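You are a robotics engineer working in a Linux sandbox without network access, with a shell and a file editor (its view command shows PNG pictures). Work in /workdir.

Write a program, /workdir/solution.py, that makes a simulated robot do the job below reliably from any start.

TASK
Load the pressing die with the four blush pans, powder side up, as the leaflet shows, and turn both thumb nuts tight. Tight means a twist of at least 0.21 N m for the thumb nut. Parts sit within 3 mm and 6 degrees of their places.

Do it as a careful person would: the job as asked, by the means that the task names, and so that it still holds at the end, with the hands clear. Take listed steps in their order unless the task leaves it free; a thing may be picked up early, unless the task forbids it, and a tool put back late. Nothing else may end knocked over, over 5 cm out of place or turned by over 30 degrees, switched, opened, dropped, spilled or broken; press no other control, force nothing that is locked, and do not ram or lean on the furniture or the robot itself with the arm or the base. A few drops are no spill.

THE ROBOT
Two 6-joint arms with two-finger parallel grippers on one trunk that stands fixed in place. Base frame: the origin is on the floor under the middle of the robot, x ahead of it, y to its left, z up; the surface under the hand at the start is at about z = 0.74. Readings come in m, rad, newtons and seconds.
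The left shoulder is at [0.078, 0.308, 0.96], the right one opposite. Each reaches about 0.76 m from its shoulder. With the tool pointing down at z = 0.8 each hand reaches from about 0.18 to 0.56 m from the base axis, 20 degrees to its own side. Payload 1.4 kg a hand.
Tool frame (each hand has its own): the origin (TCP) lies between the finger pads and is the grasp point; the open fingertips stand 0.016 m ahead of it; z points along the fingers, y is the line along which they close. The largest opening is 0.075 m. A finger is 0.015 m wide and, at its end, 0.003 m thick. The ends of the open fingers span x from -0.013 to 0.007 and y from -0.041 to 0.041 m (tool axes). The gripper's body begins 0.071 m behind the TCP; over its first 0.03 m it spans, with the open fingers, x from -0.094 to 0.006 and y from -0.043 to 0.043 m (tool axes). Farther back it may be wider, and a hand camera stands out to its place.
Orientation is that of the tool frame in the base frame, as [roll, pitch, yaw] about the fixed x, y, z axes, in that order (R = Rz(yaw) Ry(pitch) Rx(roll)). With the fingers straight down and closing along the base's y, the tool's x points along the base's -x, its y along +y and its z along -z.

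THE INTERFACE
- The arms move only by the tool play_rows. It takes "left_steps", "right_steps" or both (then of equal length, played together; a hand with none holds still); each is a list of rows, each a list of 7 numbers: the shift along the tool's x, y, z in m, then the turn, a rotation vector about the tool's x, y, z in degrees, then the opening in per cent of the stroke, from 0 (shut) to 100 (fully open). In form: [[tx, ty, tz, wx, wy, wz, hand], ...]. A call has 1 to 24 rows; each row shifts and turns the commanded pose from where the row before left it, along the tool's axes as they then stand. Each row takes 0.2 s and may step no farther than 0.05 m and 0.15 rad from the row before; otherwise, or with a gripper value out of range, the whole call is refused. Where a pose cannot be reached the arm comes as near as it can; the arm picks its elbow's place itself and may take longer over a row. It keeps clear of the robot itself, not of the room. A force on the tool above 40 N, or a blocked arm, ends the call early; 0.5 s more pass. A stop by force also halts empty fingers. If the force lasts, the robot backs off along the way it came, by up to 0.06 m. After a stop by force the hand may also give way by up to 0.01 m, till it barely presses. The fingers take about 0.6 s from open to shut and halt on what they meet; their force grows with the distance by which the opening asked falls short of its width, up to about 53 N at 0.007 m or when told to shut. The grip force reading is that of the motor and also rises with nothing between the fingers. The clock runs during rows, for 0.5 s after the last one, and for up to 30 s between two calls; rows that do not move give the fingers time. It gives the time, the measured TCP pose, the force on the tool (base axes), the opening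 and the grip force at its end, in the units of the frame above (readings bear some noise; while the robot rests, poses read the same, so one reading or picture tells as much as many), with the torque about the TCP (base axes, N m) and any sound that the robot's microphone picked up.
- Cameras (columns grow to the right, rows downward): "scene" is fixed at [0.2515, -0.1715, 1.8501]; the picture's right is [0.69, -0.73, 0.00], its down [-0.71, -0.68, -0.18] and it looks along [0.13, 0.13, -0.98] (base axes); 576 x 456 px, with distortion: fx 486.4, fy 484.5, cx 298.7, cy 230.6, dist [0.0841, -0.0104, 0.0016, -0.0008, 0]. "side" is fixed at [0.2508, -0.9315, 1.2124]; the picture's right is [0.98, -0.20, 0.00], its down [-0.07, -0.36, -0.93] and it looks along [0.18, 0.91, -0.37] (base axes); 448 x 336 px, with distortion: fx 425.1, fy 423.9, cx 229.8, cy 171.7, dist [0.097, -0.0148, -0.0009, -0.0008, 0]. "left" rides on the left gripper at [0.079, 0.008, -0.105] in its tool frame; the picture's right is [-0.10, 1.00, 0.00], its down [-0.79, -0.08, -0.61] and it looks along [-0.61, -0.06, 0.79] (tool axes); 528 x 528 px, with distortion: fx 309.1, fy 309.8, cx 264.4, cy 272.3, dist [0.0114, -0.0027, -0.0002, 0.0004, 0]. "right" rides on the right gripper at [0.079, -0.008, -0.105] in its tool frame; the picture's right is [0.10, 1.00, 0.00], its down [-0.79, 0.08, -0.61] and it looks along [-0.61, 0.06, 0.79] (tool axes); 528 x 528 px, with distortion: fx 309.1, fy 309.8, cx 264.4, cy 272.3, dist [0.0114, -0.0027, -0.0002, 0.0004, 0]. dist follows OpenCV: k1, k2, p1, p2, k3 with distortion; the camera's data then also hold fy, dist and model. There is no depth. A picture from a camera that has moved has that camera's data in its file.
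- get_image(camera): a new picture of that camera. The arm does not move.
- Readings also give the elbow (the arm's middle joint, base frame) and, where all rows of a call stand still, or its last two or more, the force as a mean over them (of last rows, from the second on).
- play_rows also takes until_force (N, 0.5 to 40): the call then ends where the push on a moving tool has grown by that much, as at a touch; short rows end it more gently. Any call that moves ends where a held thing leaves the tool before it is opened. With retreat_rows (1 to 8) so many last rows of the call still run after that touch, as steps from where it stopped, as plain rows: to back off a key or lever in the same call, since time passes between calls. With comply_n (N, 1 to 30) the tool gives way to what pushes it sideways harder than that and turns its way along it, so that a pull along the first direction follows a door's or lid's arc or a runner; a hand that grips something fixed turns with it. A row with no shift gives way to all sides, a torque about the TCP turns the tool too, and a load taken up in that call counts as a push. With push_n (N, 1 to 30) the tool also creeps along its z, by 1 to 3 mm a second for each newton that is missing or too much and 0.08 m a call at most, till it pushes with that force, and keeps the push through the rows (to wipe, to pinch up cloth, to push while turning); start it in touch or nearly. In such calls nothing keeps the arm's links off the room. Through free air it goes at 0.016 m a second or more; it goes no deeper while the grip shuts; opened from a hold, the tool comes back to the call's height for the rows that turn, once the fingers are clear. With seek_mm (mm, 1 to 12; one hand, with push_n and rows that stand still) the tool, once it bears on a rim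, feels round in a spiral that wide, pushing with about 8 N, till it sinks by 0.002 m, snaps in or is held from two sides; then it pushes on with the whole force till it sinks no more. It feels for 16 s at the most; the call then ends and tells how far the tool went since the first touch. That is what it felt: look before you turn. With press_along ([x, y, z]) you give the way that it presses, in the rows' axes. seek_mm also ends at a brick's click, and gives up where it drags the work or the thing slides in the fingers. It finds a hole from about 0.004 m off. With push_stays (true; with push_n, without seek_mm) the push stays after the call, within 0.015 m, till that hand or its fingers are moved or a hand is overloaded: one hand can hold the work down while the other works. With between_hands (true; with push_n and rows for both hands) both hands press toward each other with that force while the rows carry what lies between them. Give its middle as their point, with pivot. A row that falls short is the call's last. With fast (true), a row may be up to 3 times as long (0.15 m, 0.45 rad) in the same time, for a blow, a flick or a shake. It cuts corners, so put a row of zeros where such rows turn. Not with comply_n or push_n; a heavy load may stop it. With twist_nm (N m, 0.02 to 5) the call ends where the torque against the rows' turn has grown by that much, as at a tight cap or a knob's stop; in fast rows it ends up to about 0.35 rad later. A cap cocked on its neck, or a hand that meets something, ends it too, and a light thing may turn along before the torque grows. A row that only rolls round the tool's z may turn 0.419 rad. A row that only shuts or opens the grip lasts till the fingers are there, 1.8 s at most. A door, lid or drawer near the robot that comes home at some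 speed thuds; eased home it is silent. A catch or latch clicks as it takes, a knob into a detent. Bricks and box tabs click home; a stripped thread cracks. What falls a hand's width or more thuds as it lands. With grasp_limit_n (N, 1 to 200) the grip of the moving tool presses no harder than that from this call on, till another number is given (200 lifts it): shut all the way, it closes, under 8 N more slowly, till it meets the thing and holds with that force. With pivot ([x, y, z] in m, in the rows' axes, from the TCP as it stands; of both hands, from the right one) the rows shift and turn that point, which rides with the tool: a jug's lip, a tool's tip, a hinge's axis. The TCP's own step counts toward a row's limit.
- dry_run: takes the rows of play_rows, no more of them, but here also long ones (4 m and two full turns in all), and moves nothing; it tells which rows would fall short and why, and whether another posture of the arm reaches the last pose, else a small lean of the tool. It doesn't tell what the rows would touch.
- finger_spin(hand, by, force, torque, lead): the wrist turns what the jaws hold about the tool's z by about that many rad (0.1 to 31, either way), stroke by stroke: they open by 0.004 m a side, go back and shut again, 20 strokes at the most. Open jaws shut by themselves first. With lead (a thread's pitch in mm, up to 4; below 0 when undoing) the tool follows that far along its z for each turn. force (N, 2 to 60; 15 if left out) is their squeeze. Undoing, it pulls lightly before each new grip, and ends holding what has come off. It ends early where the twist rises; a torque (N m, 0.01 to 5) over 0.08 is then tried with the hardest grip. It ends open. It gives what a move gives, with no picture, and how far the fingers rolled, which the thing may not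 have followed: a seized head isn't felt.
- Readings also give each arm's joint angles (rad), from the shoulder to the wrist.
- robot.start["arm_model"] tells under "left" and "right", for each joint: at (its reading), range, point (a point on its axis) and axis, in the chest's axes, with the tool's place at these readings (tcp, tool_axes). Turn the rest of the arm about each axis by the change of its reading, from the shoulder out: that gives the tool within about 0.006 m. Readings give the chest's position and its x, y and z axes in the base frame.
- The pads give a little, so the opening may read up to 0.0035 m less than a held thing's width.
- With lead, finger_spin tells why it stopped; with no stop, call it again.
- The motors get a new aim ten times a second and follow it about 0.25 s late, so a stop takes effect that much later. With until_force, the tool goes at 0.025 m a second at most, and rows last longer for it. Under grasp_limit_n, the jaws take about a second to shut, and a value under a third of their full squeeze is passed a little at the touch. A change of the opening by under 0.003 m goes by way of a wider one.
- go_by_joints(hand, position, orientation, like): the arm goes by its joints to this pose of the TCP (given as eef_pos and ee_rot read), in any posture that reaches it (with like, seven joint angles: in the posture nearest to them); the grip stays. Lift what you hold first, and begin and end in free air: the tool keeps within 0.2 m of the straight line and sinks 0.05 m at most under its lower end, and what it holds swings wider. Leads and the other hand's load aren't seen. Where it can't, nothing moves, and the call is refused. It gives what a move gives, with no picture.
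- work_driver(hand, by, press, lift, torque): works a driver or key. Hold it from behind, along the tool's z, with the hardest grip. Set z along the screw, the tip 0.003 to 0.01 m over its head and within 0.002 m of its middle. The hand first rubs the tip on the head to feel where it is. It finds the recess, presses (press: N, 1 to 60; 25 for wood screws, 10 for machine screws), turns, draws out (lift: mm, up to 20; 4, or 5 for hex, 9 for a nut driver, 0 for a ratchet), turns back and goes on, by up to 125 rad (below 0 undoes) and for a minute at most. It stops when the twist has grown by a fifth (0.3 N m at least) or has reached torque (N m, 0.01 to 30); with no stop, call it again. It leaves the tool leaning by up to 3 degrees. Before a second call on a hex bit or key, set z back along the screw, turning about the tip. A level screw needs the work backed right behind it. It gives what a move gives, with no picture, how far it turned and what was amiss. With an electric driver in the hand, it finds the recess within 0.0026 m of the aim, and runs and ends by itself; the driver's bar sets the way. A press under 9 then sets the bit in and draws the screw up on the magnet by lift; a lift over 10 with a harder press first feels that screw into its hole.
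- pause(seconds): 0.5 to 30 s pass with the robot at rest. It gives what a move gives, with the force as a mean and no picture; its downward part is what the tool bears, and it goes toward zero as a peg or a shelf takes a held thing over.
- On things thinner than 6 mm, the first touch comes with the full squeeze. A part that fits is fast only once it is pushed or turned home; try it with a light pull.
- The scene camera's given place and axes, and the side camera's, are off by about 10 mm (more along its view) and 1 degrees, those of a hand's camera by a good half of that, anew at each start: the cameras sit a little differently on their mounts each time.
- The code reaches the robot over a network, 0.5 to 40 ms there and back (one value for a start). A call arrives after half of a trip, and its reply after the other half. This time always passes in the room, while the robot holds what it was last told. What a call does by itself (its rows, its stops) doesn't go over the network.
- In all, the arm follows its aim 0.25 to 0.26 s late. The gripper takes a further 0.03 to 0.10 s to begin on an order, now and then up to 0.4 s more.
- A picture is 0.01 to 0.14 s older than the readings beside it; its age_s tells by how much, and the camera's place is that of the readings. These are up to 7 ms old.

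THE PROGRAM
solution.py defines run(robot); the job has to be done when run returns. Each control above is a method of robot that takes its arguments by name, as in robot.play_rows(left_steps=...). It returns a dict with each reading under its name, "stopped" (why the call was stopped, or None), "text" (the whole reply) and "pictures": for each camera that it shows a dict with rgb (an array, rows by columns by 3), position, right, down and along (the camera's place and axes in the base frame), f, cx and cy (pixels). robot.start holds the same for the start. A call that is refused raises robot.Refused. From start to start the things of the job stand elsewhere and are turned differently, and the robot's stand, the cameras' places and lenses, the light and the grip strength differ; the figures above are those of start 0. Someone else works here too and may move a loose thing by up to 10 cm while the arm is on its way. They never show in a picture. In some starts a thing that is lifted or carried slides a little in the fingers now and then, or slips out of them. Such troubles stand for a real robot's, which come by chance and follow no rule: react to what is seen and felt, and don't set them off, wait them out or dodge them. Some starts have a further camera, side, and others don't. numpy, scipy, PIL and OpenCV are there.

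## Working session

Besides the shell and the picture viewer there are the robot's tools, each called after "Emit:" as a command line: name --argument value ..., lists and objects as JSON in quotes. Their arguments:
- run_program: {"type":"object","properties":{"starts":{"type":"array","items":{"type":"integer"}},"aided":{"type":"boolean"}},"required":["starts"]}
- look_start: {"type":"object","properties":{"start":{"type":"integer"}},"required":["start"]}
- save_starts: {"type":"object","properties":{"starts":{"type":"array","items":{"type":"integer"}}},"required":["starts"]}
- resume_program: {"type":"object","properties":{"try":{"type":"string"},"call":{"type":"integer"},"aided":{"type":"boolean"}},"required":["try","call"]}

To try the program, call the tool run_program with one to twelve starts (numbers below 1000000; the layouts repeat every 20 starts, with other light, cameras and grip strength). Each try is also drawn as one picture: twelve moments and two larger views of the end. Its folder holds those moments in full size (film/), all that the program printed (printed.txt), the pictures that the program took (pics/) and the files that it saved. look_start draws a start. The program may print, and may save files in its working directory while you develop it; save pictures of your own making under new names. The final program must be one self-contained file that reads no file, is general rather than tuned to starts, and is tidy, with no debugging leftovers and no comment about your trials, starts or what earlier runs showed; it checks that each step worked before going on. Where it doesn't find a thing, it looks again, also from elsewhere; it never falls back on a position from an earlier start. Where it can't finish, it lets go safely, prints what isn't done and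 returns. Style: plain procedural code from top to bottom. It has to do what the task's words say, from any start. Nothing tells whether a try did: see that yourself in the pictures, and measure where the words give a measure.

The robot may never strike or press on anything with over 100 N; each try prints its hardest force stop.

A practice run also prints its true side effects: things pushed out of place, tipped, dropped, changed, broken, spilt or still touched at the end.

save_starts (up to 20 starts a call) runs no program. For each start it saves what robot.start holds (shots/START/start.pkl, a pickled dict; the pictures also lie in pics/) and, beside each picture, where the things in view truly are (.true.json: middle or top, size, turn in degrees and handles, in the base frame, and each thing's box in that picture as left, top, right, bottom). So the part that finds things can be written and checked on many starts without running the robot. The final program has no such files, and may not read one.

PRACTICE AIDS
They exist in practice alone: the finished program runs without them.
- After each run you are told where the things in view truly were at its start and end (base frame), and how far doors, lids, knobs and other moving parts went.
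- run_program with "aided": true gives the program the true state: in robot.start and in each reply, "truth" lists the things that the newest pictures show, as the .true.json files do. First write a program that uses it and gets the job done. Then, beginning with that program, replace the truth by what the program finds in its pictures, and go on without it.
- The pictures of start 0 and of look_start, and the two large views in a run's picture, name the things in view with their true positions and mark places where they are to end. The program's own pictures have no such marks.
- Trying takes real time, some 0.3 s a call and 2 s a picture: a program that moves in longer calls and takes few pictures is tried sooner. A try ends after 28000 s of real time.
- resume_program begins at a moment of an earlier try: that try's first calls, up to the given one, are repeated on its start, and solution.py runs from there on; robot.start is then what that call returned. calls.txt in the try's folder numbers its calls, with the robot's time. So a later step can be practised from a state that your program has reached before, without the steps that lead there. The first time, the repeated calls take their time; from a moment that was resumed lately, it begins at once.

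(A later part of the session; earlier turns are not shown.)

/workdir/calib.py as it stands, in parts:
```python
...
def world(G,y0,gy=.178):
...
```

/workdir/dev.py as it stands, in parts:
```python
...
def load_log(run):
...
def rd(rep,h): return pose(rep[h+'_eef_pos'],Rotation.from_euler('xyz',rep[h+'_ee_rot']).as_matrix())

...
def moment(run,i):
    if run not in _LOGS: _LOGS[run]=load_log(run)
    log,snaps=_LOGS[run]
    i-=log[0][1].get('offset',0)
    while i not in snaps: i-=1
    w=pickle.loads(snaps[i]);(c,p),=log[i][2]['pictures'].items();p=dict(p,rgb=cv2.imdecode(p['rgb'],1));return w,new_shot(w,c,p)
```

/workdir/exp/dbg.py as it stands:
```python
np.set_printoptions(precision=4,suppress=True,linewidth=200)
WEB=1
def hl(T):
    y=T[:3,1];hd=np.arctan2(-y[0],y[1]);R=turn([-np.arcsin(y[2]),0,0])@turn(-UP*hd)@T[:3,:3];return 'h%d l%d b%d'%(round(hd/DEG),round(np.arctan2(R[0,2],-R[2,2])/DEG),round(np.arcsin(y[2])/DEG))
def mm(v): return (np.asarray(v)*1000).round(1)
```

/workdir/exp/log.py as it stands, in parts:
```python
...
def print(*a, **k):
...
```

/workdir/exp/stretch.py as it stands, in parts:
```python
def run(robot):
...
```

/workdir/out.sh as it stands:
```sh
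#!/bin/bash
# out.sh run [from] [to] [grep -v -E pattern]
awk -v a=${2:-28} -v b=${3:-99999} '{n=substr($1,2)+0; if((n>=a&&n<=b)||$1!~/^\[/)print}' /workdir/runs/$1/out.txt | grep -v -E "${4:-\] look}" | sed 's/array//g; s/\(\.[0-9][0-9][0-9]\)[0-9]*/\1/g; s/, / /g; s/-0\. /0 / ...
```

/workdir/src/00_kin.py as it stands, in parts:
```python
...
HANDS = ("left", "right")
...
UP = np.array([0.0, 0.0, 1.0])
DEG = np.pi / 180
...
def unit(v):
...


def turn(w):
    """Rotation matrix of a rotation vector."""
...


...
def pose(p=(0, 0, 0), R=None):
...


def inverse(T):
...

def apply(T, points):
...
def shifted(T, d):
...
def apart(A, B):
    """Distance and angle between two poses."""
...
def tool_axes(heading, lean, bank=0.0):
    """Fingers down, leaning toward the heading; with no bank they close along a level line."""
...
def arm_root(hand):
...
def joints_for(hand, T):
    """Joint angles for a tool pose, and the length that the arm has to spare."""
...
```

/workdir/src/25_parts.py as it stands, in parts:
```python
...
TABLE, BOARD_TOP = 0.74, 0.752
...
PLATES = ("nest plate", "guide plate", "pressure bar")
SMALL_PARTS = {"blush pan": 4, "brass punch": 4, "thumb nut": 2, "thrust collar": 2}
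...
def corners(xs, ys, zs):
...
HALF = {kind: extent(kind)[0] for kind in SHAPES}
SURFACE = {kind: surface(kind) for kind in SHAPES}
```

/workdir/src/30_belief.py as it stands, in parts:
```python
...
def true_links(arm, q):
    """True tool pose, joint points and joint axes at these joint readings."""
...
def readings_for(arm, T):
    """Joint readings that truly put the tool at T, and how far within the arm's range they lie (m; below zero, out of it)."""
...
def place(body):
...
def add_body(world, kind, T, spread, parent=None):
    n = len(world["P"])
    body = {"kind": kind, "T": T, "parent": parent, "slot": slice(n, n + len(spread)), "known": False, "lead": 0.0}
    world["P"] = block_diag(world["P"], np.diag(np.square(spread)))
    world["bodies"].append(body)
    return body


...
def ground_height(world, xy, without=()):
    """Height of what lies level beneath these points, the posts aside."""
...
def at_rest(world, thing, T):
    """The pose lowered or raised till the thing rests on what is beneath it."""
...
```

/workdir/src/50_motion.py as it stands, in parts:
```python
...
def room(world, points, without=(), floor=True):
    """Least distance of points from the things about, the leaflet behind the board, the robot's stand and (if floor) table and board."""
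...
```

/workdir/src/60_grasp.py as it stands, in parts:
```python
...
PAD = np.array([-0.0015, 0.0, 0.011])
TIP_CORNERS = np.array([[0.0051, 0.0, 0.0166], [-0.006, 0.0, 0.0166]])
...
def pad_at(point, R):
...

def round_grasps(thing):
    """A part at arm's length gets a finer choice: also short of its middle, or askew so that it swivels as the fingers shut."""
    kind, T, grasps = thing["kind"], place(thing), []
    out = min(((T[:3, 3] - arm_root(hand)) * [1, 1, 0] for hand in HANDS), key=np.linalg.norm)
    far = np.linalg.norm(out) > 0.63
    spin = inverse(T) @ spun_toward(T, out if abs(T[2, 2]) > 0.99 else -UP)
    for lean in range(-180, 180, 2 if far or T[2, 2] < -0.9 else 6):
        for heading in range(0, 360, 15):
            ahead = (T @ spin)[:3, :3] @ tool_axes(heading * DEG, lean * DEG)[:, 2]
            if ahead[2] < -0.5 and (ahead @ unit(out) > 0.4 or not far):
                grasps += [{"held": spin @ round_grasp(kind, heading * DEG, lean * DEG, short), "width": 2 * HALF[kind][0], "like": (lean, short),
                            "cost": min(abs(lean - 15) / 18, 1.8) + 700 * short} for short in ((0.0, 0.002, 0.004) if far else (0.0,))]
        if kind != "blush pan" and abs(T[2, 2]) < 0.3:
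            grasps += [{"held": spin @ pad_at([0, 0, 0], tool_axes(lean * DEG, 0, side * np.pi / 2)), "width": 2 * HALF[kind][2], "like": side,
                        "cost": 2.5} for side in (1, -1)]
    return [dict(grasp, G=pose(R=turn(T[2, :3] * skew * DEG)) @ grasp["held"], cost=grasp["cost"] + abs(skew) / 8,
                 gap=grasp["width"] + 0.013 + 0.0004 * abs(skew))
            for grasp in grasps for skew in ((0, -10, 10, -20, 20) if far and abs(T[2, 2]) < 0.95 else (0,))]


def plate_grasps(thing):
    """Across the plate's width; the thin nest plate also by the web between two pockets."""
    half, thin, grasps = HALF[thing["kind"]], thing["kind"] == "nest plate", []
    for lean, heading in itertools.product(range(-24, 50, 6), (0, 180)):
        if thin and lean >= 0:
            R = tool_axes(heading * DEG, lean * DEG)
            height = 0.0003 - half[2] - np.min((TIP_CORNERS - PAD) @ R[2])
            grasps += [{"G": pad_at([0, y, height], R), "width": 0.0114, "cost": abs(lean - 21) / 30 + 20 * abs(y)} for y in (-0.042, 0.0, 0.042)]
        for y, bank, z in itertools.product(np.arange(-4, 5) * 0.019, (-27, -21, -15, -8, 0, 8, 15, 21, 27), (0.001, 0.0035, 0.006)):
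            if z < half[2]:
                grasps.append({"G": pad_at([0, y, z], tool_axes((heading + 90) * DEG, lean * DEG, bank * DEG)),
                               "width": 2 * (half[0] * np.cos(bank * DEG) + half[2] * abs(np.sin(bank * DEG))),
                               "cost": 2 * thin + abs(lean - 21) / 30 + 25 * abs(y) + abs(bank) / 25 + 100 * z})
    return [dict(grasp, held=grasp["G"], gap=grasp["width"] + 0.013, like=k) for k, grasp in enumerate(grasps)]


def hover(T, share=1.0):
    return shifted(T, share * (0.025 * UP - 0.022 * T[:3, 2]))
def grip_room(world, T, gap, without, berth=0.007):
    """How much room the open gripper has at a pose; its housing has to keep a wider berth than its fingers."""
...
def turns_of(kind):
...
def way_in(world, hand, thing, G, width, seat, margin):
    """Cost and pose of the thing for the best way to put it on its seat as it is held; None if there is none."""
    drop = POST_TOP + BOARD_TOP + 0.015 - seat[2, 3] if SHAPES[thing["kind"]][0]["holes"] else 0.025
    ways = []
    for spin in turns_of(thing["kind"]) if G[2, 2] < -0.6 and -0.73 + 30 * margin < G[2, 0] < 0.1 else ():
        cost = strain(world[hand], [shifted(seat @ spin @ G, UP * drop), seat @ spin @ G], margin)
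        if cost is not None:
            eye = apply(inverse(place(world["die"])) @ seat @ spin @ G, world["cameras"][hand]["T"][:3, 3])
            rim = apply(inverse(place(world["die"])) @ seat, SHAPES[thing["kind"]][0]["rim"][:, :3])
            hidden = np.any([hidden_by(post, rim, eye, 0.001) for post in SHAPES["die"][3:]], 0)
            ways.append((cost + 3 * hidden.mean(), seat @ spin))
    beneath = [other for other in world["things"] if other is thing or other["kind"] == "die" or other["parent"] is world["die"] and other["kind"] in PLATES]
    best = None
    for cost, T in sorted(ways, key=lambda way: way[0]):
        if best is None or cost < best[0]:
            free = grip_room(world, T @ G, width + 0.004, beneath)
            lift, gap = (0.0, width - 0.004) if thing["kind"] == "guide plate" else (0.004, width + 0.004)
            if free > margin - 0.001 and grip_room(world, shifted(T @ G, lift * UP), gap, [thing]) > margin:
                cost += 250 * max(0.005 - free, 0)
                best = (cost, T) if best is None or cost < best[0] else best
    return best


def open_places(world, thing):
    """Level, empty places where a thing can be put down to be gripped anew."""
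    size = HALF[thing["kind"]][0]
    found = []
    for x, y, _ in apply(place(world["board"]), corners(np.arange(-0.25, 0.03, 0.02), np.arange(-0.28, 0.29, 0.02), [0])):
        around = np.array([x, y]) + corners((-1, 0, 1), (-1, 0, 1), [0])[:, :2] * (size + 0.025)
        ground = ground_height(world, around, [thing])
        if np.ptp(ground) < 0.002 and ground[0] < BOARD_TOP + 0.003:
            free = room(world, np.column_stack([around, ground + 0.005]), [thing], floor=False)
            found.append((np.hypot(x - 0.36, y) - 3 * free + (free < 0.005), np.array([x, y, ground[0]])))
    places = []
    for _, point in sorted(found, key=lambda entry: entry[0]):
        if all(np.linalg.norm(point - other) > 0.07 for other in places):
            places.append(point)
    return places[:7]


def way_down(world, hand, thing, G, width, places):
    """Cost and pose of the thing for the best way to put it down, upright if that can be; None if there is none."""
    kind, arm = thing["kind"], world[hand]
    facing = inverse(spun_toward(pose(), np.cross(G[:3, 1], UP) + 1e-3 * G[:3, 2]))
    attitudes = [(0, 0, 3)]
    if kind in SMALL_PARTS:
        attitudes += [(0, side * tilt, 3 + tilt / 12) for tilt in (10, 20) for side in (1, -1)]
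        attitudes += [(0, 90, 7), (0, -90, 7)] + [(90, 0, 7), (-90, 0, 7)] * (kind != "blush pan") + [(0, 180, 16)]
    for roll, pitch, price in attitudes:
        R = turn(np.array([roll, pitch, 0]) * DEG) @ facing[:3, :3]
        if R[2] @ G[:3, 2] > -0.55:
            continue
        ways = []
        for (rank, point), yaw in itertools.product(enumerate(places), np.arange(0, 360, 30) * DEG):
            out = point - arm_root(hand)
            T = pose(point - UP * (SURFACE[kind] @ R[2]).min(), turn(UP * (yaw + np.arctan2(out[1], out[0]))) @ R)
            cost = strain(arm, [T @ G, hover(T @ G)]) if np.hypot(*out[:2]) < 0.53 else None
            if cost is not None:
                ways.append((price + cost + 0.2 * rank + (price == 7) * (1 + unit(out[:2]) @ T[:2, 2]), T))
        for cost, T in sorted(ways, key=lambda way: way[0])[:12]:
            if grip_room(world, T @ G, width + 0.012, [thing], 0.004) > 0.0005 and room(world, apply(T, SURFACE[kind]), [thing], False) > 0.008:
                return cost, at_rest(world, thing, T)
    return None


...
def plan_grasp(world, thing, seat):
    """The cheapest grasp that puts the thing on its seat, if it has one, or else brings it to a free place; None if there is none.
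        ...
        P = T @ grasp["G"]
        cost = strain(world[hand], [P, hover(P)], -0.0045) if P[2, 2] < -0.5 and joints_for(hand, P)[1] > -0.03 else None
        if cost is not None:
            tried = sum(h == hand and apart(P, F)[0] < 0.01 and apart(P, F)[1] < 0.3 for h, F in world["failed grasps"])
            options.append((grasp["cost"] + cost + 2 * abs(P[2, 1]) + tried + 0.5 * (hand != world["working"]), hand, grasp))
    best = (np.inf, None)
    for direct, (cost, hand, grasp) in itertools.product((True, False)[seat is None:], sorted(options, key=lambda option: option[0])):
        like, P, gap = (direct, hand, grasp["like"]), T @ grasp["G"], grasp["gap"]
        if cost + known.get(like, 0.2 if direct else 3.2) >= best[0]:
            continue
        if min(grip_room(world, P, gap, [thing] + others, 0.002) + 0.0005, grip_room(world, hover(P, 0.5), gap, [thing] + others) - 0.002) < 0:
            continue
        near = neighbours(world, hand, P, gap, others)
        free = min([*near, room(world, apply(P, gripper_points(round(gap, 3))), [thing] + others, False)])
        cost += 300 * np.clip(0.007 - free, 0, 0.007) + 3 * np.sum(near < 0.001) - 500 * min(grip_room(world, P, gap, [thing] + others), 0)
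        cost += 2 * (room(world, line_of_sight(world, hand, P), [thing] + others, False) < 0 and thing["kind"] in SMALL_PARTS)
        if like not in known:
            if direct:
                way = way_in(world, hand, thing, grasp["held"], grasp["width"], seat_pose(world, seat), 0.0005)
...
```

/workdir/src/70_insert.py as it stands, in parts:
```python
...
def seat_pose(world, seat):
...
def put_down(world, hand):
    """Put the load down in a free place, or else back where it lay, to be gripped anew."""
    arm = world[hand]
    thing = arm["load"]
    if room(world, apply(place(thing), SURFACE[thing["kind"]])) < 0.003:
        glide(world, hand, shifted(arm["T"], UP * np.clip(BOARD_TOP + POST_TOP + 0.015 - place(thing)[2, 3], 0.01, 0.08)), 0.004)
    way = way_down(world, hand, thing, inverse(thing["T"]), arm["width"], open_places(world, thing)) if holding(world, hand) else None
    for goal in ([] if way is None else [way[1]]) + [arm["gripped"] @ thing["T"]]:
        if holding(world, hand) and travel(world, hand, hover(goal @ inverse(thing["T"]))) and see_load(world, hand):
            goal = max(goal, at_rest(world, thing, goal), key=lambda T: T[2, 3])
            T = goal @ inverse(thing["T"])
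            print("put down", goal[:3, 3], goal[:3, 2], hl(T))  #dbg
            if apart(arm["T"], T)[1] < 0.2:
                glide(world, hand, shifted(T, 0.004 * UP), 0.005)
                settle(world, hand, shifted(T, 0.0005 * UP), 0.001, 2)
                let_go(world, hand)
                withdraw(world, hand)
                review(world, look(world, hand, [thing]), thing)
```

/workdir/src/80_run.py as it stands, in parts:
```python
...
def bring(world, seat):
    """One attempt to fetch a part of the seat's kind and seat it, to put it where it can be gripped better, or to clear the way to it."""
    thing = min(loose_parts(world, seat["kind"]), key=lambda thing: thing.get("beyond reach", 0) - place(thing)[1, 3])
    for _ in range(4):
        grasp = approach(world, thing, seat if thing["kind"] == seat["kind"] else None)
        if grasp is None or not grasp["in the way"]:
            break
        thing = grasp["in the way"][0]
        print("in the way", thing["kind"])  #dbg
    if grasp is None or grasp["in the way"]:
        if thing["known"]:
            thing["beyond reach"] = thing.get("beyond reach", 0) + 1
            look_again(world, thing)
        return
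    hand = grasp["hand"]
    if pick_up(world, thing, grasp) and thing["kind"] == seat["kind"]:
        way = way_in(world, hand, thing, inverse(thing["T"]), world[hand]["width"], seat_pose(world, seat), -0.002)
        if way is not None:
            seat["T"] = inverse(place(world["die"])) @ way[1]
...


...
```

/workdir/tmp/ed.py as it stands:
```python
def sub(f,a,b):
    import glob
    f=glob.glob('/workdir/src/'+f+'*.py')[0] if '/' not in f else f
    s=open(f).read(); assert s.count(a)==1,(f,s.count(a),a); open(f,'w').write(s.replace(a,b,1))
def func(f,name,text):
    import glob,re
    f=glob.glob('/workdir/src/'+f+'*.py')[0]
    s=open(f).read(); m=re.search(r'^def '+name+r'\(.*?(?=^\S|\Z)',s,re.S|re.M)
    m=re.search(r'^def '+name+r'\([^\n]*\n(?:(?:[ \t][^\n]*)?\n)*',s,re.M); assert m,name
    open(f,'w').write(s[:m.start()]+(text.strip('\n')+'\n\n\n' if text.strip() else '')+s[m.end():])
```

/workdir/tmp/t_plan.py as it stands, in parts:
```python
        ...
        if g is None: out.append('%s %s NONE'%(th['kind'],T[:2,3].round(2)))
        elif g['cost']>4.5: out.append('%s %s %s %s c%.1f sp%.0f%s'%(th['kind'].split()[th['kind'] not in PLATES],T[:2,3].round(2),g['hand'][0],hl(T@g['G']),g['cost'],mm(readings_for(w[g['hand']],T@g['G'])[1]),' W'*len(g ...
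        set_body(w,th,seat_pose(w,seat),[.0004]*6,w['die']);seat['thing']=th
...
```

```bash
cd /workdir && export OMP_NUM_THREADS=1 && cat exp/stretch.py; cat > tmp/a1.py <<'E'
exec(open('/workdir/dev.py').read())
for i in (60,61,62,63,66,68):
    w=pickle.load(open('tmp/w%s.pkl'%i,'rb'));log,_=load_log('026_start%d'%i);out=[]
    for n,(name,k,rep) in enumerate(log):
        if name=='play_rows':
            h='left' if 'left_steps' in k else 'right'
            q,sp=joints_for(h,rd(rep,h));T=true_links(w[h],q)[0];s=readings_for(w[h],T)[1]
            if s<.004: out.append('%d%s:%.0f/%.0f%s'%(n,h[0],s*1000,sp*1000,'S' if rep['stopped'] else ''))
    print(i,' '.join(out)[:700])
E
python3 tmp/a1.py; cat runs/027_start60/out.txt | head -70 | cut -c1-150
```

```text
def run(robot):
    world = new_world(robot); world["seats"] = new_seats()
    for hand in HANDS: park(world, hand)
    take_stock(world, look(world, "scene"))
    for k in range(len(OUTLOOKS)):
        shot = look_over(world, "right", k)
    arm = world["right"]; az = 28 * DEG; out = np.array([np.cos(az), np.sin(az), 0])
    for r in np.arange(0.7, 0.4, -0.002):
        T = pose(arm_root("right") * [1, 1, 0] + r * out + 0.885 * UP, tool_axes(az, 20 * DEG))
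        if min(readings_for(arm, T)[1], joints_for("right", T)[1]) > 0.016: break
    travel(world, "right", T); look(world, "right")
    T0, R0 = arm["T"].copy(), arm["read"].copy(); c = 0
    for d in [0.005] * 2 + [0.004] * 10 + [-0.008] * 5:
        step = R0[:3, :3].T @ out * d / 2; c += d
        reply = robot.play_rows(right_steps=[[*map(float, step), 0, 0, 0, 100]] * 2 + [[0, 0, 0, 0, 0, 0, 100]] * 2)
        take_readings(world, reply); loosen(world, arm, [0.003] * 3 + [0.01] * 3)
        ok = look(world, "right")["placed"]
        f = lambda A, B: '%.1f %.1f %.0f' % ((A - B)[:3, 3] @ out * 1e3, (A - B)[2, 3] * 1e3, turn_vector(A[:3, :3] @ B[:3, :3].T) @ np.cross(out, UP) * 1e3)
        print('X c%.0f' % (c * 1e3), 'read', f(arm["read"], R0), 'sp %.1f' % (joints_for("right", arm["read"])[1] * 1e3), '| true', f(arm["T"], T0), 'sp %.1f' % (joints_for("right", arm["T"])[1] * 1e3), ok,
              np.round(reply["right_joint angles"], 2)[[1, 3, 4]], round(arm["force"] @ out), (reply["stopped"] or '')[:60], [l[:90] for l in reply["text"].split("\n") if 'short' in l or 'reach' in l])
    park(world, "right")
60 14r:2/63 16r:-1/100 39l:-2/10 40l:3/15 152r:3/107
61 335l:4/11 336l:4/11 337l:4/11 338l:2/9 339l:3/11 340l:3/10 426l:-0/6 428l:3/9 434l:-3/3 436l:1/7 437l:1/7 497l:2/9 508r:-4/7 510r:-4/6 512r:-5/4 514r:-5/4 516r:-5/3 518r:-5/3 520r:-5/3S 521r:-1/10 522r:-2/10 523r:-3/7 524r:-3/2 526r:-5/3 529r:0/12 531r:1/13 544r:-3/9 546r:-2/9 548r:-2/10 550r:-3/7 552r:-3/8 554r:-1/10 556r:-2/9 558r:-1/10 560r:-3/8 562r:-3/9 564r:-1/10 566r:-1/11 567r:-1/10 568r:3/15 569r:2/14 570r:-1/10 571r:-3/1 573r:-4/2 576r:-4/2
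62 178r:3/13 179r:2/13 180r:2/13 181r:3/13 483l:4/11 485l:0/8 486l:1/8 556l:3/10 566l:-2/6 568l:1/9 570l:1/9 571l:2/11 572l:2/11 573l:0/9 574l:-1/7 711l:3/10
63 487l:1/7 611l:-4/1 613l:1/7 614l:1/7 700r:2/10 708r:4/11 710r:-1/7 711r:-1/6 771r:-1/7 772r:-1/7 810l:1/7 830r:0/8 831r:-0/8 856l:1/7 874r:-0/8 875r:0/8
66 108r:3/12 110r:-3/5 111r:-3/5 112r:-3/5
68 
[3] found nest plate 1.8 [556. 187. 768.] [-0. 0. 1.]
[3] found guide plate 1.7 [555. 101. 764.] [-0. 0. 1.]
[3] found pressure bar 1.46 [651. -75. 767.] [-0. 0. 1.]
[3] found tray 1.38 [484. -541. 757.] [0. 0. 1.]
[3] found blush pan 1.71 [505. -350. 757.] [0. -0. 1.]
[3] found blush pan 1.65 [290. -182. 745.] [0. -0. 1.]
[3] found blush pan 1.64 [316. -87. 745.] [-0. 0. 1.]
[3] found blush pan 1.58 [279. -241. 745.] [0. -0. 1.]
[3] found brass punch 1.77 [448. -330. 765.] [0. 0. 1.]
[3] found brass punch 1.77 [457. -80. 765.] [0. -0. 1.]
[3] found brass punch 1.62 [385. -25. 757.] [-0.11 -0.04 0.99]
[3] found brass punch 1.42 [641. -418. 756.] [-1. 0.02 -0. ]
[3] found thumb nut 1.66 [462. -188. 761.] [-0. 0. 1.]
[3] found thumb nut 1.66 [533. -298. 760.] [-0. 0. 1.]
[3] found thrust collar 1.58 [327. 49. 745.] [-0. 0. 1.]
[3] found thrust collar 1.3 [669. -232. 757.] [-0. 0. 1.]
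[5] look right doubt 38.7 [('boa', 0.96), ('die', 0.83), ('nes', 0.49), ('gui', 0.99), ('pre', 0.99)]
[7] look right doubt 4.7 [('boa', 0.82), ('die', 0.83), ('nes', 0.9), ('gui', 0.24), ('pre', 0.97)]
[9] look right doubt 3.4 [('boa', 0.96), ('die', 0.82), ('nes', None), ('gui', None), ('pre', 0.95)]
[11] look right doubt 3.9 [('boa', 0.98), ('die', 0.83), ('nes', 0.61), ('gui', 0.89), ('pre', 0.92)]
[13] look right doubt 3.5 [('boa', 0.94), ('die', 0.86), ('nes', 0.96), ('gui', 0.97), ('pre', None)]
[15] look right doubt 3.7 [('boa', 0.89), ('die', 0.87), ('nes', None), ('gui', 1.0), ('pre', 0.88)]
[17] look right doubt 3.0 [('boa', 0.77), ('die', 0.78), ('nes', 0.96), ('gui', 0.95), ('pre', 0.94)]
[19] look right doubt 7.4 [('boa', 0.81), ('die', 0.78), ('nes', 0.97), ('gui', 0.95), ('pre', 0.92)]
[19] X c5 read 5.5 -0.4 2 sp 19.0 | true 4.5 -0.4 2 sp 38.9 True [0.97 0.78 1.12] -2 []
[21] look right doubt 7.5 [('boa', 0.81), ('die', 0.76), ('nes', 0.98), ('gui', 0.97), ('pre', 0.95)]
[21] X c10 read 10.3 -0.6 0 sp 14.0 | true 8.1 -0.9 1 sp 35.4 True [1.01 0.71 1.16] -1 []
[23] look right doubt 7.4 [('boa', 0.78), ('die', 0.79), ('nes', 0.98), ('gui', 0.95), ('pre', 0.96)]
[23] X c14 read 14.5 0.3 2 sp 10.2 | true 11.0 -0.3 3 sp 32.9 True [1.04 0.64 1.19] -1 []
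[25] look right doubt 7.4 [('boa', 0.82), ('die', 0.79), ('nes', 0.97), ('gui', 0.96), ('pre', 0.93)]
[25] X c18 read 16.8 -1.8 -5 sp 7.0 | true 11.2 -3.3 -6 sp 31.7 True [1.08 0.57 1.23] 0 []
[27] look right doubt 7.5 [('boa', 0.81), ('die', 0.78), ('nes', 0.97), ('gui', 0.96), ('pre', 0.93)]
[27] X c22 read 20.3 -3.0 -7 sp 3.7 | true 13.4 -2.8 4 sp 31.7 True [1.13 0.48 1.27] 2 []
[29] look right doubt 7.5 [('boa', 0.81), ('die', 0.78), ('nes', 0.97), ('gui', 0.96), ('pre', 0.93)]
[29] unplaced right False
[31] look right doubt 10.2 [('boa', 1.0), ('die', 0.75), ('nes', 0.97), ('gui', 0.94), ('pre', 0.92)]
[31] X c26 read 23.3 -4.3 -10 sp 0.5 | true 5.7 -10.2 -14 sp 37.2 True [1.22 0.31 1.37] 2 []
[33] look right doubt 7.4 [('boa', 1.0), ('die', 0.76), ('nes', 0.96), ('gui', 0.93), ('pre', 0.92)]
[33] X c30 read 23.3 -4.3 -10 sp 0.5 | true 5.5 -10.1 -14 sp 37.4 True [1.22 0.32 1.35] 2 ["right hand out of reach, approached as far as the arm can:
[35] look right doubt 7.5 [('boa', 1.0), ('die', 0.76), ('nes', 0.95), ('gui', 0.96), ('pre', 0.95)]
[35] X c34 read 32.0 -0.6 27 sp -0.1 | true 8.9 -27.3 -73 sp 25.3 True [1.23 0.29 1.34] -1 []
[37] look right doubt 7.4 [('boa', 1.0), ('die', 0.76), ('nes', 0.95), ('gui', 0.96), ('pre', 0.95)]
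[37] unplaced right False
[39] look right doubt 10.1 [('boa', 1.0), ('die', 0.76), ('nes', 0.95), ('gui', 0.96), ('pre', 0.95)]
[39] unplaced right True
[39] X c38 read 29.3 -1.1 16 sp 0.0 | true 8.1 -25.3 -75 sp 25.1 False [1.23 0.28 1.35] -1 ["right hand out of reach, approached as far as the arm can
[41] look right doubt 12.3 [('boa', 0.82), ('die', 0.8), ('nes', 0.99), ('gui', 0.98), ('pre', 0.91)]
[41] X c42 read 29.9 -3.8 14 sp -0.2 | true 30.9 -5.8 -1 sp 15.1 True [1.23 0.28 1.35] -1 ["right hand out of reach, approached as far as the arm can:
[43] look right doubt 7.4 [('boa', 0.83), ('die', 0.82), ('nes', 0.99), ('gui', 0.97), ('pre', 0.92)]
[43] X c46 read 30.4 -2.4 20 sp 0.3 | true 34.6 0.4 17 sp 13.9 True [1.23 0.28 1.35] -1 ["right hand out of reach, approached as far as the arm can: r
[45] look right doubt 7.4 [('boa', 0.84), ('die', 0.8), ('nes', 0.97), ('gui', 0.96), ('pre', 0.94)]
[45] X c50 read 31.9 -4.8 21 sp -0.1 | true 31.9 -15.8 -36 sp 9.0 True [1.24 0.27 1.34] -1 []
[47] look right doubt 7.6 [('boa', 0.8), ('die', 0.76), ('nes', 0.96), ('gui', 0.98), ('pre', 0.91)]
[47] X c42 read 21.1 -6.2 9 sp 7.7 | true 15.0 -7.4 9 sp 33.1 True [1.08 0.59 1.2 ] 2 []
[49] look right doubt 7.5 [('boa', None), ('die', 0.75), ('nes', 0.96), ('gui', 0.96), ('pre', 0.93)]
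[49] X c34 read 15.0 -5.5 21 sp 16.1 | true 10.5 -6.6 18 sp 39.3 True [1. 0.74 1.11] -1 []
[51] look right doubt 7.5 [('boa', 1.0), ('die', 0.75), ('nes', 0.94), ('gui', 0.95), ('pre', 0.91)]
[51] X c26 read 5.8 -7.0 11 sp 22.9 | true 3.6 -6.6 10 sp 43.8 True [0.95 0.84 1.07] 3 []
[53] look right doubt 7.5 [('boa', 0.95), ('die', 0.77), ('nes', 0.95), ('gui', 0.98), ('pre', 0.99)]
[53] X c18 read -2.1 -7.6 11 sp 30.6 | true -3.3 -7.0 10 sp 50.3 True [0.9 0.93 1.03] 2 []
[55] look right doubt 7.4 [('boa', 1.0), ('die', 0.81), ('nes', 0.95), ('gui', 0.98), ('pre', 0.98)]
[55] X c10 read -9.7 -7.6 11 sp 37.8 | true -10.6 -6.8 9 sp 57.0 True [0.86 1.01 0.99] 2 []
```

```bash
cd /workdir && export OMP_NUM_THREADS=1 && cat > tmp/a1.py <<'E'
exec(open('/workdir/dev.py').read())
w=pickle.load(open('tmp/w60.pkl','rb'))
th=w['nest plate'];T=place(th);h='left';seat=w['seats'][0]
for g in plate_grasps(th):
    if g['width']<.02 and abs(apply(g['G'],PAD)[1])>.01:
        P=T@g['G'];way=way_in(w,h,th,g['G'],g['width'],seat_pose(w,seat),.0005)
        if 'l18' in hl(P) or 'l30' in hl(P): print(hl(P),mm(apply(g['G'],PAD)),mm(readings_for(w[h],P)[1]),mm(grip_room(w,P,g['gap'],[th],.002)),None if way is None else (round(way[0],1),hl(way[1]@g['G'])))
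print([(b['kind'],place(b)[:2,3].round(2)) for b in w['things'] if apart(place(b),T)[0]<.22])
import cProfile;cProfile.run("g=plan_grasp(w,th,seat)",'tmp/prof');print(g)
import pstats;pstats.Stats('tmp/prof').sort_stats('cumtime').print_stats(8)
E
python3 tmp/a1.py | cut -c1-170
```

```text
h90 l18 b0 [  0.  -42.    4.7] -48.7 9.3 None
h90 l18 b0 [ 0.  42.   4.7] 32.1 9.1 None
h-90 l18 b0 [  0.  -42.    4.7] -34.0 9.3 None
h-90 l18 b0 [ 0.  42.   4.7] 49.1 9.2 None
h90 l30 b0 [  0.  -42.    5.4] -63.0 9.3 None
h90 l30 b0 [ 0.  42.   5.4] 15.5 9.1 None
h-90 l30 b0 [  0.  -42.    5.4] -29.0 9.3 None
h-90 l30 b0 [ 0.  42.   5.4] 55.0 9.2 None
[('nest plate', array([0.55, 0.2 ])), ('guide plate', array([0.55, 0.12]))]
None
Thu Dec 24 00:39:45 2026    tmp/prof

         10638013 function calls (10638005 primitive calls) in 20.441 seconds

   Ordered by: cumulative time
   List reduced from 191 to 8 due to restriction <8>

   ncalls  tottime  percall  cumtime  percall filename:lineno(function)
        1    0.000    0.000   20.441   20.441 {built-in method builtins.exec}
        1    0.000    0.000   20.441   20.441 <string>:1(<module>)
        1    0.038    0.038   20.441   20.441 /workdir/src/60_grasp.py:162(plan_grasp)
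      206    0.252    0.001   12.130    0.059 /workdir/src/60_grasp.py:125(way_down)
    11391    3.247    0.000   11.509    0.001 /workdir/src/50_motion.py:10(room)
     5226    0.183    0.000   11.044    0.002 /workdir/src/60_grasp.py:63(grip_room)
    14350    0.028    0.000    7.405    0.001 /workdir/src/60_grasp.py:70(strain)
    21551    0.346    0.000    7.370    0.000 /workdir/src/30_belief.py:58(readings_for)
```

```bash
cd /workdir && export OMP_NUM_THREADS=1 && cat > tmp/a1.py <<'E'
exec(open('/workdir/dev.py').read())
w=pickle.load(open('tmp/w60.pkl','rb'))
th=w['nest plate'];T=place(th);h='left';seat=w['seats'][0];S=seat_pose(w,seat);print(S)
for g in plate_grasps(th):
    if g['width']<.02 and apply(g['G'],PAD)[1]>.01:
        for sp in turns_of('nest plate'):
            P=S@sp@g['G']
            if P[1,3]>S[1,3] and 'h0' in hl(P): print(hl(T@g['G']),hl(P),mm(apply(P,PAD)),mm(readings_for(w[h],P)[1]),mm(readings_for(w[h],shifted(P,UP*.08))[1]),mm(grip_room(w,shifted(P,.004*UP),g['width']+.004,[th])))
E
python3 tmp/a1.py | cut -c1-170; ./out.sh 026_start60 28 64 'look' | head -30 | cut -c1-130
```

```text
[[ 1.      0.0005 -0.      0.5454]
 [-0.0005  1.     -0.     -0.0629]
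 [ 0.      0.      1.      0.7771]
 [ 0.      0.      0.      1.    ]]
h90 l0 b0 h0 l0 b0 [545.5 -20.9 780. ] -114.6 -127.3 4.3
h90 l6 b0 h0 l6 b0 [545.5 -20.9 780.6] -92.4 -106.0 4.3
h90 l12 b0 h0 l12 b0 [545.5 -20.9 781.2] -69.9 -84.2 4.3
h90 l18 b0 h0 l18 b0 [545.5 -20.9 781.7] -47.5 -62.1 4.3
h90 l24 b0 h0 l24 b0 [545.5 -20.9 782.2] -25.2 -39.9 4.3
h90 l30 b0 h0 l30 b0 [545.5 -20.9 782.5] -3.4 -17.6 4.3
h90 l36 b0 h0 l36 b0 [545.5 -20.9 782.8] 17.9 4.5 4.3
h90 l42 b0 h0 l42 b0 [545.5 -20.9 782.9] 38.2 26.2 4.3
h90 l48 b0 h0 l48 b0 [545.5 -20.9 783. ] 57.3 47.2 4.3
[28] pick nest plate left [.552 .202 .765] h-90 l42 b0 cost 2.9
[35] gripped gap 8.1 of 11.4 off [-.1 -.9 -.7] [-.26 -.1 .2 ]
[38] load off 1.2 share .77 .782 [-.4 -.4 -.2 -.2 6.9 -.7] gap 8.1
[41] load off .3 share .67 .669 [0 -.1 0 -2.4 2.7 -1 ] gap 8.1
[43] load off .5 share .67 .646 [.1 0 0 -.6 -1.7 0 ] gap 8.1
[43] line [-.9 .8 71.3] .01
[45] load off .5 share .67 .667 [.1 .1 0 0 -.9 .3] gap 8.1
[45] line [-.8 .9 71.2] .01
[47] load off .2 share .67 .661 [0 0 0 -.2 1.7 .1] gap 8.1
[47] line [.4 .2 71.3] .0
[48] low 0 0 [.4 -.2 65.6] lag [.4 -.1 1.8] [0 0 -1]
[49] low 0 0 [.1 -.3 61.7] lag [.1 -.3 0 ] [0 0 -1]
[50] low 0 0 [1 .5 56.3] lag [1 .4 1.6] [0 0 0]
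[51] low 0 0 [.1 -.4 51.1] lag [.2 -.4 1.8] [1 0 -1]
[52] low 0 0 [.1 -1.1 45.7] lag [.2 -1.1 1.6] [-1 0 0]
[53] low 0 0 [.7 .2 39.7] lag [.7 .1 .9] [-2 1 -1]
[54] low 0 0 [.1 -.4 34.2] lag [.2 -.4 1.6] [-1 0 0]
[55] low 0 0 [.5 0 28.9] lag [.5 -.1 1.7] [0 0 -1]
[56] low 0 0 [.2 -.7 24 ] lag [.2 -.7 2.1] [0 0 0]
[57] low 0 0 [.4 0 18.1] lag [.4 -.1 1.1] [0 -1 0]
[58] low 0 0 [0 -.7 10.9] lag [.1 -.7 -.1] [-3 3 0]
[59] low 0 0 [.1 -.8 5 ] lag [.1 -.8 1 ] [0 1 0]
[61] load off 3.1 share .69 .731 [1.1 0 -1 -10.1 -7.4 9.9] gap 8.1
[61] low 0 1 [-.8 -.4 1.5] lag [.5 0 2.4] [-1 0 2]
```

```bash
cd /workdir && export OMP_NUM_THREADS=1 && cat > tmp/a1.py <<'E'
exec(open('/workdir/dev.py').read())
w=pickle.load(open('tmp/w60.pkl','rb'))
th=w['nest plate'];T=place(th);h='left';seat=w['seats'][0];S=seat_pose(w,seat)
for g in plate_grasps(th):
    P=T@g['G']
    if g['width']<.02 and g['G'][2,0]<-.55:
        way=way_in(w,h,th,g['G'],g['width'],S,.0005)
        print(hl(P),mm(apply(g['G'],PAD))[1],mm(readings_for(w[h],P)[1]),mm(readings_for(w[h],hover(P))[1]),readings_for(w[h],P)[0][3:].round(2),mm(grip_room(w,P,g['gap'],[th],.002)),[mm(readings_for(w[h],shifted(S@sp@g['G'],UP*.08))[1]) for sp in turns_of('nest plate')],None if way is None else (round(way[0],1),hl(way[1]@g['G'])))
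E
python3 tmp/a1.py | cut -c1-170
```

```text
h90 l36 b0 -42.0 -71.7 -80.9 [1.52 2.17 1.91] 9.3 [np.float64(-50.0), np.float64(-185.2)] None
h90 l36 b0 0.0 -32.8 -42.6 [1.54 2.16 1.93] -2.2 [np.float64(-21.9), np.float64(-205.2)] None
h90 l36 b0 42.0 5.6 -32.7 [1.43 2.15 1.97] 9.1 [np.float64(4.5), np.float64(-227.1)] (np.float64(2.2), 'h0 l36 b0')
h-90 l36 b0 -42.0 -28.0 -33.6 [ 1.28  0.94 -1.53] 9.3 [np.float64(-227.1), np.float64(4.5)] (np.float64(2.2), 'h0 l36 b0')
h-90 l36 b0 0.0 14.0 8.0 [ 1.08  0.94 -1.53] 9.2 [np.float64(-205.2), np.float64(-21.9)] None
h-90 l36 b0 42.0 56.1 49.5 [ 0.88  0.94 -1.52] 9.2 [np.float64(-185.2), np.float64(-50.0)] None
h90 l42 b0 -42.0 -81.5 -91.0 [1.58 2.26 1.97] 9.3 [np.float64(-30.0), np.float64(-204.3)] None
h90 l42 b0 0.0 -43.2 -53.3 [1.6  2.25 2.  ] -5.5 [np.float64(-1.0), np.float64(-224.0)] None
h90 l42 b0 42.0 -26.5 -47.0 [1.63 2.24 2.04] 9.1 [np.float64(26.2), np.float64(-245.5)] (np.float64(0.8), 'h0 l42 b0')
h-90 l42 b0 -42.0 -28.2 -33.8 [ 1.28  0.83 -1.57] 9.3 [np.float64(-245.5), np.float64(26.2)] (np.float64(0.8), 'h0 l42 b0')
h-90 l42 b0 0.0 13.9 7.7 [ 1.08  0.83 -1.57] 9.2 [np.float64(-224.0), np.float64(-1.0)] None
h-90 l42 b0 42.0 55.9 49.2 [ 0.89  0.83 -1.56] 9.1 [np.float64(-204.3), np.float64(-30.0)] None
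h90 l48 b0 -42.0 -92.3 -102.0 [1.64 2.34 2.05] 1.8 [np.float64(-10.6), np.float64(-222.3)] None
h90 l48 b0 0.0 -54.6 -64.8 [1.67 2.33 2.08] -5.5 [np.float64(19.2), np.float64(-241.7)] None
h90 l48 b0 42.0 -40.3 -60.6 [1.7  2.32 2.12] 0.2 [np.float64(47.2), np.float64(-263.0)] None
h-90 l48 b0 -42.0 -29.6 -35.4 [ 1.29  0.73 -1.61] 9.3 [np.float64(-263.0), np.float64(47.2)] None
h-90 l48 b0 0.0 12.3 6.0 [ 1.1   0.73 -1.61] 9.2 [np.float64(-241.7), np.float64(19.2)] None
h-90 l48 b0 42.0 54.3 47.4 [ 0.91  0.73 -1.61] 9.1 [np.float64(-222.3), np.float64(-10.6)] None
```

```bash
cd /workdir && export OMP_NUM_THREADS=1 && cp -r src tmp/src_bak27 && python3 - <<'E'
exec(open('tmp/ed.py').read())
sub('60','''def round_grasps(thing):
    """A part at arm's length gets a finer choice: also short of its middle, or askew so that it swivels as the fingers shut."""
''','''def askew(thing, grasps, skews):
    """The grasps turned about the upright by each of these angles; the thing swivels into line as the fingers shut."""
    turned = []
    for grasp, skew in itertools.product(grasps, skews):
        pad = apply(grasp["held"], PAD)
        G = pose(pad, turn(place(thing)[2, :3] * skew * DEG)) @ shifted(grasp["held"], -pad)
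        turned.append(dict(grasp, G=G, skew=skew, cost=grasp["cost"] + abs(skew) / 8, gap=grasp["width"] + 0.013 + 0.0004 * abs(skew)))
    return turned


def from_nearer_shoulder(thing):
    return min(((place(thing)[:3, 3] - arm_root(hand)) * [1, 1, 0] for hand in HANDS), key=np.linalg.norm)


def round_grasps(thing):
    """A part at arm's length gets a finer choice: also short of its middle, or askew."""
''')
sub('60','''    kind, T, grasps = thing["kind"], place(thing), []
    out = min(((T[:3, 3] - arm_root(hand)) * [1, 1, 0] for hand in HANDS), key=np.linalg.norm)
''','''    kind, T, out, grasps = thing["kind"], place(thing), from_nearer_shoulder(thing), []
''')
sub('60','''    return [dict(grasp, G=pose(R=turn(T[2, :3] * skew * DEG)) @ grasp["held"], cost=grasp["cost"] + abs(skew) / 8,
                 gap=grasp["width"] + 0.013 + 0.0004 * abs(skew))
            for grasp in grasps for skew in ((0, -10, 10, -20, 20) if far and abs(T[2, 2]) < 0.95 else (0,))]
''','''    return askew(thing, grasps, (0, -10, 10, -20, 20) if far and abs(T[2, 2]) < 0.95 else (0,))
''')
func('60','plate_grasps','''
def plate_grasps(thing):
    """Across the plate's width, at arm's length also askew; the thin nest plate also by the web between two pockets."""
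    half, thin, grasps = HALF[thing["kind"]], thing["kind"] == "nest plate", []
    for lean, heading in itertools.product([*range(-24, 43, 6), 45], (0, 180)):
        if thin and lean >= 0:
            R = tool_axes(heading * DEG, lean * DEG)
            height = 0.0003 - half[2] - np.min((TIP_CORNERS - PAD) @ R[2])
            grasps += [{"held": pad_at([0, y, height], R), "width": 0.0114, "cost": abs(lean - 21) / 30 + 20 * abs(y)} for y in (-0.042, 0.0, 0.042)]
        for y, bank, z in itertools.product(np.arange(-4, 5) * 0.019, (-27, -21, -15, -8, 0, 8, 15, 21, 27), (0.001, 0.0035, 0.006)):
            if z < half[2]:
                grasps.append({"held": pad_at([0, y, z], tool_axes((heading + 90) * DEG, lean * DEG, bank * DEG)),
                               "width": 2 * (half[0] * np.cos(bank * DEG) + half[2] * abs(np.sin(bank * DEG))),
                               "cost": 2 * thin + abs(lean - 21) / 30 + 25 * abs(y) + abs(bank) / 25 + 100 * z})
    far = np.linalg.norm(from_nearer_shoulder(thing)) > 0.6
    return askew(thing, [dict(grasp, like=k) for k, grasp in enumerate(grasps)], (0, -6, 6, -12, 12) if far else (0,))
''')
sub('60','''seat @ spin @ G], margin)
''','''seat @ spin @ G], margin - 0.003)
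''')
func('60','open_places','''
def open_places(world, thing):
    """Level, empty places where a thing can be put down to be gripped anew."""
    size = HALF[thing["kind"]][:2] + 0.025 * (thing["kind"] in SMALL_PARTS)
    patch = corners(*[np.linspace(-half, half, 3 + int(half / 0.045) * 4) for half in size], [0])[:, :2]
    found = []
    for x, y, _ in apply(place(world["board"]), corners(np.arange(-0.25, 0.03, 0.02), np.arange(-0.28, 0.29, 0.02), [0])):
        ground = ground_height(world, patch + [x, y], [thing])
        if np.ptp(ground) < 0.002 and ground[0] < BOARD_TOP + 0.003:
            free = room(world, np.column_stack([patch + [x, y], ground + 0.005]), [thing], floor=False)
            found.append((np.hypot(x - 0.36, y) - 3 * free + (free < 0.005), np.array([x, y, ground[0]])))
    places = []
    for _, point in sorted(found, key=lambda entry: entry[0]):
        if all(np.linalg.norm(point - other) > 0.07 for other in places):
            places.append(point)
    return places[:7]
''')
sub('60','''    """Cost and pose of the thing for the best way to put it down, upright if that can be; None if there is none."""
''','''    """Cost and pose of the thing for the best way to put it down: upright if that can be, a plate in line with the die; None if there is none."""
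''')
sub('60','''    attitudes = [(0, 0, 3)]
''','''    attitudes = [(0, 0, 3 if kind in SMALL_PARTS else 9)]
''')
sub('60','''                ways.append((price + cost + 0.2 * rank + (price == 7) * (1 + unit(out[:2]) @ T[:2, 2]), T))
        for cost, T in sorted(ways, key=lambda way: way[0])[:12]:
            if grip_room(world, T @ G, width + 0.012, [thing], 0.004) > 0.0005 and room(world, apply(T, SURFACE[kind]), [thing], False) > 0.008:
                return cost, at_rest(world, thing, T)
''','''                cost += 4 * abs(T[0, 1]) if kind in PLATES else (abs(R[2, 2]) < 0.5) * (1 + unit(out[:2]) @ T[:2, 2])
                ways.append((price + cost + 0.2 * rank + 2 * thing["times put down"], T))
        for cost, T in sorted(ways, key=lambda way: way[0])[:12]:
            points = apply(T, SURFACE[kind])
            if (grip_room(world, T @ G, width + 0.012, [thing], 0.004) > 0.0002 and room(world, points, [thing], False) > 0.008
                    and np.ptp(ground_height(world, points[:, :2], [thing])) < 0.002):
                return cost, at_rest(world, thing, T)
''')
sub('60','''        if cost + known.get(like, 0.2 if direct else 3.2) >= best[0]:
            continue
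''','''        if cost + known.get(like, 0.2 if direct else 3.2 if thing["kind"] in SMALL_PARTS else 9.2) >= best[0]:
            continue
        if grasp["skew"] and thing["kind"] in PLATES and room(world, apply(P @ inverse(grasp["held"]), SURFACE[thing["kind"]]), [thing], False) < 0.005:
            continue
''')
sub('30','''"known": False, "lead": 0.0}''','''"known": False, "lead": 0.0,
            "times put down": 0, "times given up": 0}''')
sub('80','thing.get("beyond reach", 0) - place','thing["times given up"] - place')
sub('80','thing["beyond reach"] = thing.get("beyond reach", 0) + 1','thing["times given up"] += 1')
sub('70','''    thing = arm["load"]
    if room(''','''    thing = arm["load"]
    thing["times put down"] += 1
    if room(''')
s=open('dev.py').read()
if 'def upgrade' not in s:
    s+='''
def upgrade(w):
    for b in w['bodies']: b.setdefault('times put down',0);b.setdefault('times given up',0)
    return w
def wload(i): return upgrade(pickle.load(open('/workdir/tmp/w%s.pkl'%i,'rb')))
'''
    s=s.replace("w=pickle.loads(snaps[i]);","w=upgrade(pickle.loads(snaps[i]));")
    open('dev.py','w').write(s)
sub('tmp/t_plan.py',"pickle.load(open('tmp/w%s.pkl'%i,'rb'))","wload(i)")
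sub('tmp/t_plan.py',"elif g['cost']>4.5:","elif g['cost']>4.5 or th['kind'] in PLATES:")
sub('tmp/t_plan.py',"' W'*len(g['in the way'])","' W'*len(g['in the way'])+' k%d y%d'%(g['skew'],1000*apply(g['held'],PAD)[1])")
E
(python3 tmp/t_plan.py 60 61 66 68 > tmp/o1.txt 2>&1 &) ; python3 tmp/t_plan.py 62 63 45 15; sleep 25; cat tmp/o1.txt; cat exp/resume.py
```

```text
62 26s nest [0.55 0.35] l h89 l24 b0 c2.0 sp26 k0 y0; pan [ 0.74 -0.22] r h22 l52 b0 c6.4 sp8 k0 y0; guide [0.55 0.27] l h-1 l24 b8 c2.9 sp84 k0 y0; punch [ 0.51 -0.25] r h90 l30 b0 c9.6 sp78 k0 y0; pressure [0.65 0.09] l h-78 l42 b15 c6.2 sp11 k12 y0
63 23s nest [0.55 0.31] l h-90 l30 b0 c2.1 sp32 k0 y0; guide [0.55 0.22] l h0 l24 b8 c3.0 sp86 k0 y0; punch [ 0.58 -0.3 ] r h91 l19 b-15 c10.3 sp64 k0 y0; pressure [0.65 0.04] l h-90 l42 b21 c5.1 sp12 k0 y0; collar [0.57 0.36] l h-97 l-1 b0 c10.2 sp23 k0 y0
45 34s nest [0.55 0.4 ] l h90 l24 b0 c1.6 sp39 k0 y0; guide [0.55 0.32] l h0 l18 b0 c2.3 sp76 k0 y0; punch [ 0.68 -0.02] r h24 l54 b0 c5.8 sp30 k0 y0; punch [ 0.7 -0.2] r h12 l40 b0 c10.9 sp14 k0 y0; pressure [0.65 0.14] l h-90 l24 b21 c4.1 sp22 k0 y0; nut [ 0.44 -0.18] r h78 l27 b0 c5.8 sp165 k0 y0
15 18s nest [0.55 0.4 ] l h90 l24 b0 c1.6 sp42 k0 y0; guide [0.55 0.32] l h0 l18 b0 c2.2 sp78 k0 y0; pressure [0.65 0.14] l h-90 l24 b21 c4.0 sp25 k0 y0; collar [ 0.68 -0.03] r h24 l52 b0 c6.0 sp16 k0 y0
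60 31s nest [0.55 0.2 ] l h-90 l45 b0 c4.0 sp13 k0 y0; guide [0.55 0.12] l h0 l45 b8 c5.8 sp124 k0 y19; punch [ 0.64 -0.4 ] r h3 l36 b1 c10.9 sp15 k0 y0; pressure bar [ 0.65 -0.06] NONE
61 25s nest [0.55 0.3 ] l h-90 l30 b0 c2.3 sp25 k0 y0; guide [0.55 0.22] l h0 l24 b8 c3.4 sp79 k0 y0; pressure [0.65 0.04] l h-84 l36 b21 c6.1 sp8 k6 y0
66 30s nest [0.55 0.25] l h-90 l36 b0 c2.3 sp32 k0 y0; pan [ 0.75 -0.26] r h3 l50 b0 c16.6 sp-3 k0 y0; guide [0.55 0.17] l h0 l45 b0 c4.1 sp161 k0 y0; pressure [ 0.65 -0.01] l h-90 l45 b21 c7.4 sp7 k0 y38
68 32s nest [0.55 0.25] l h-90 l36 b0 c2.5 sp25 k0 y0; guide [0.55 0.17] l h0 l45 b0 c4.2 sp157 k0 y0; punch [ 0.73 -0.26] r h-12 l48 b0 c6.7 sp8 k0 y0; pressure [ 0.65 -0.01] r h90 l45 b-21 c7.6 sp6 k0 y-38
def run(robot):
    w=pickle.loads(zlib.decompress(base64.b64decode(SNAP)));w['robot']=robot;_W.append(w)
    for h in HANDS: w[h]['opening']=0. if w[h]['load'] is not None else min(100,100*w[h]['gap']/STROKE)
    load_die(w);finish(w)
```

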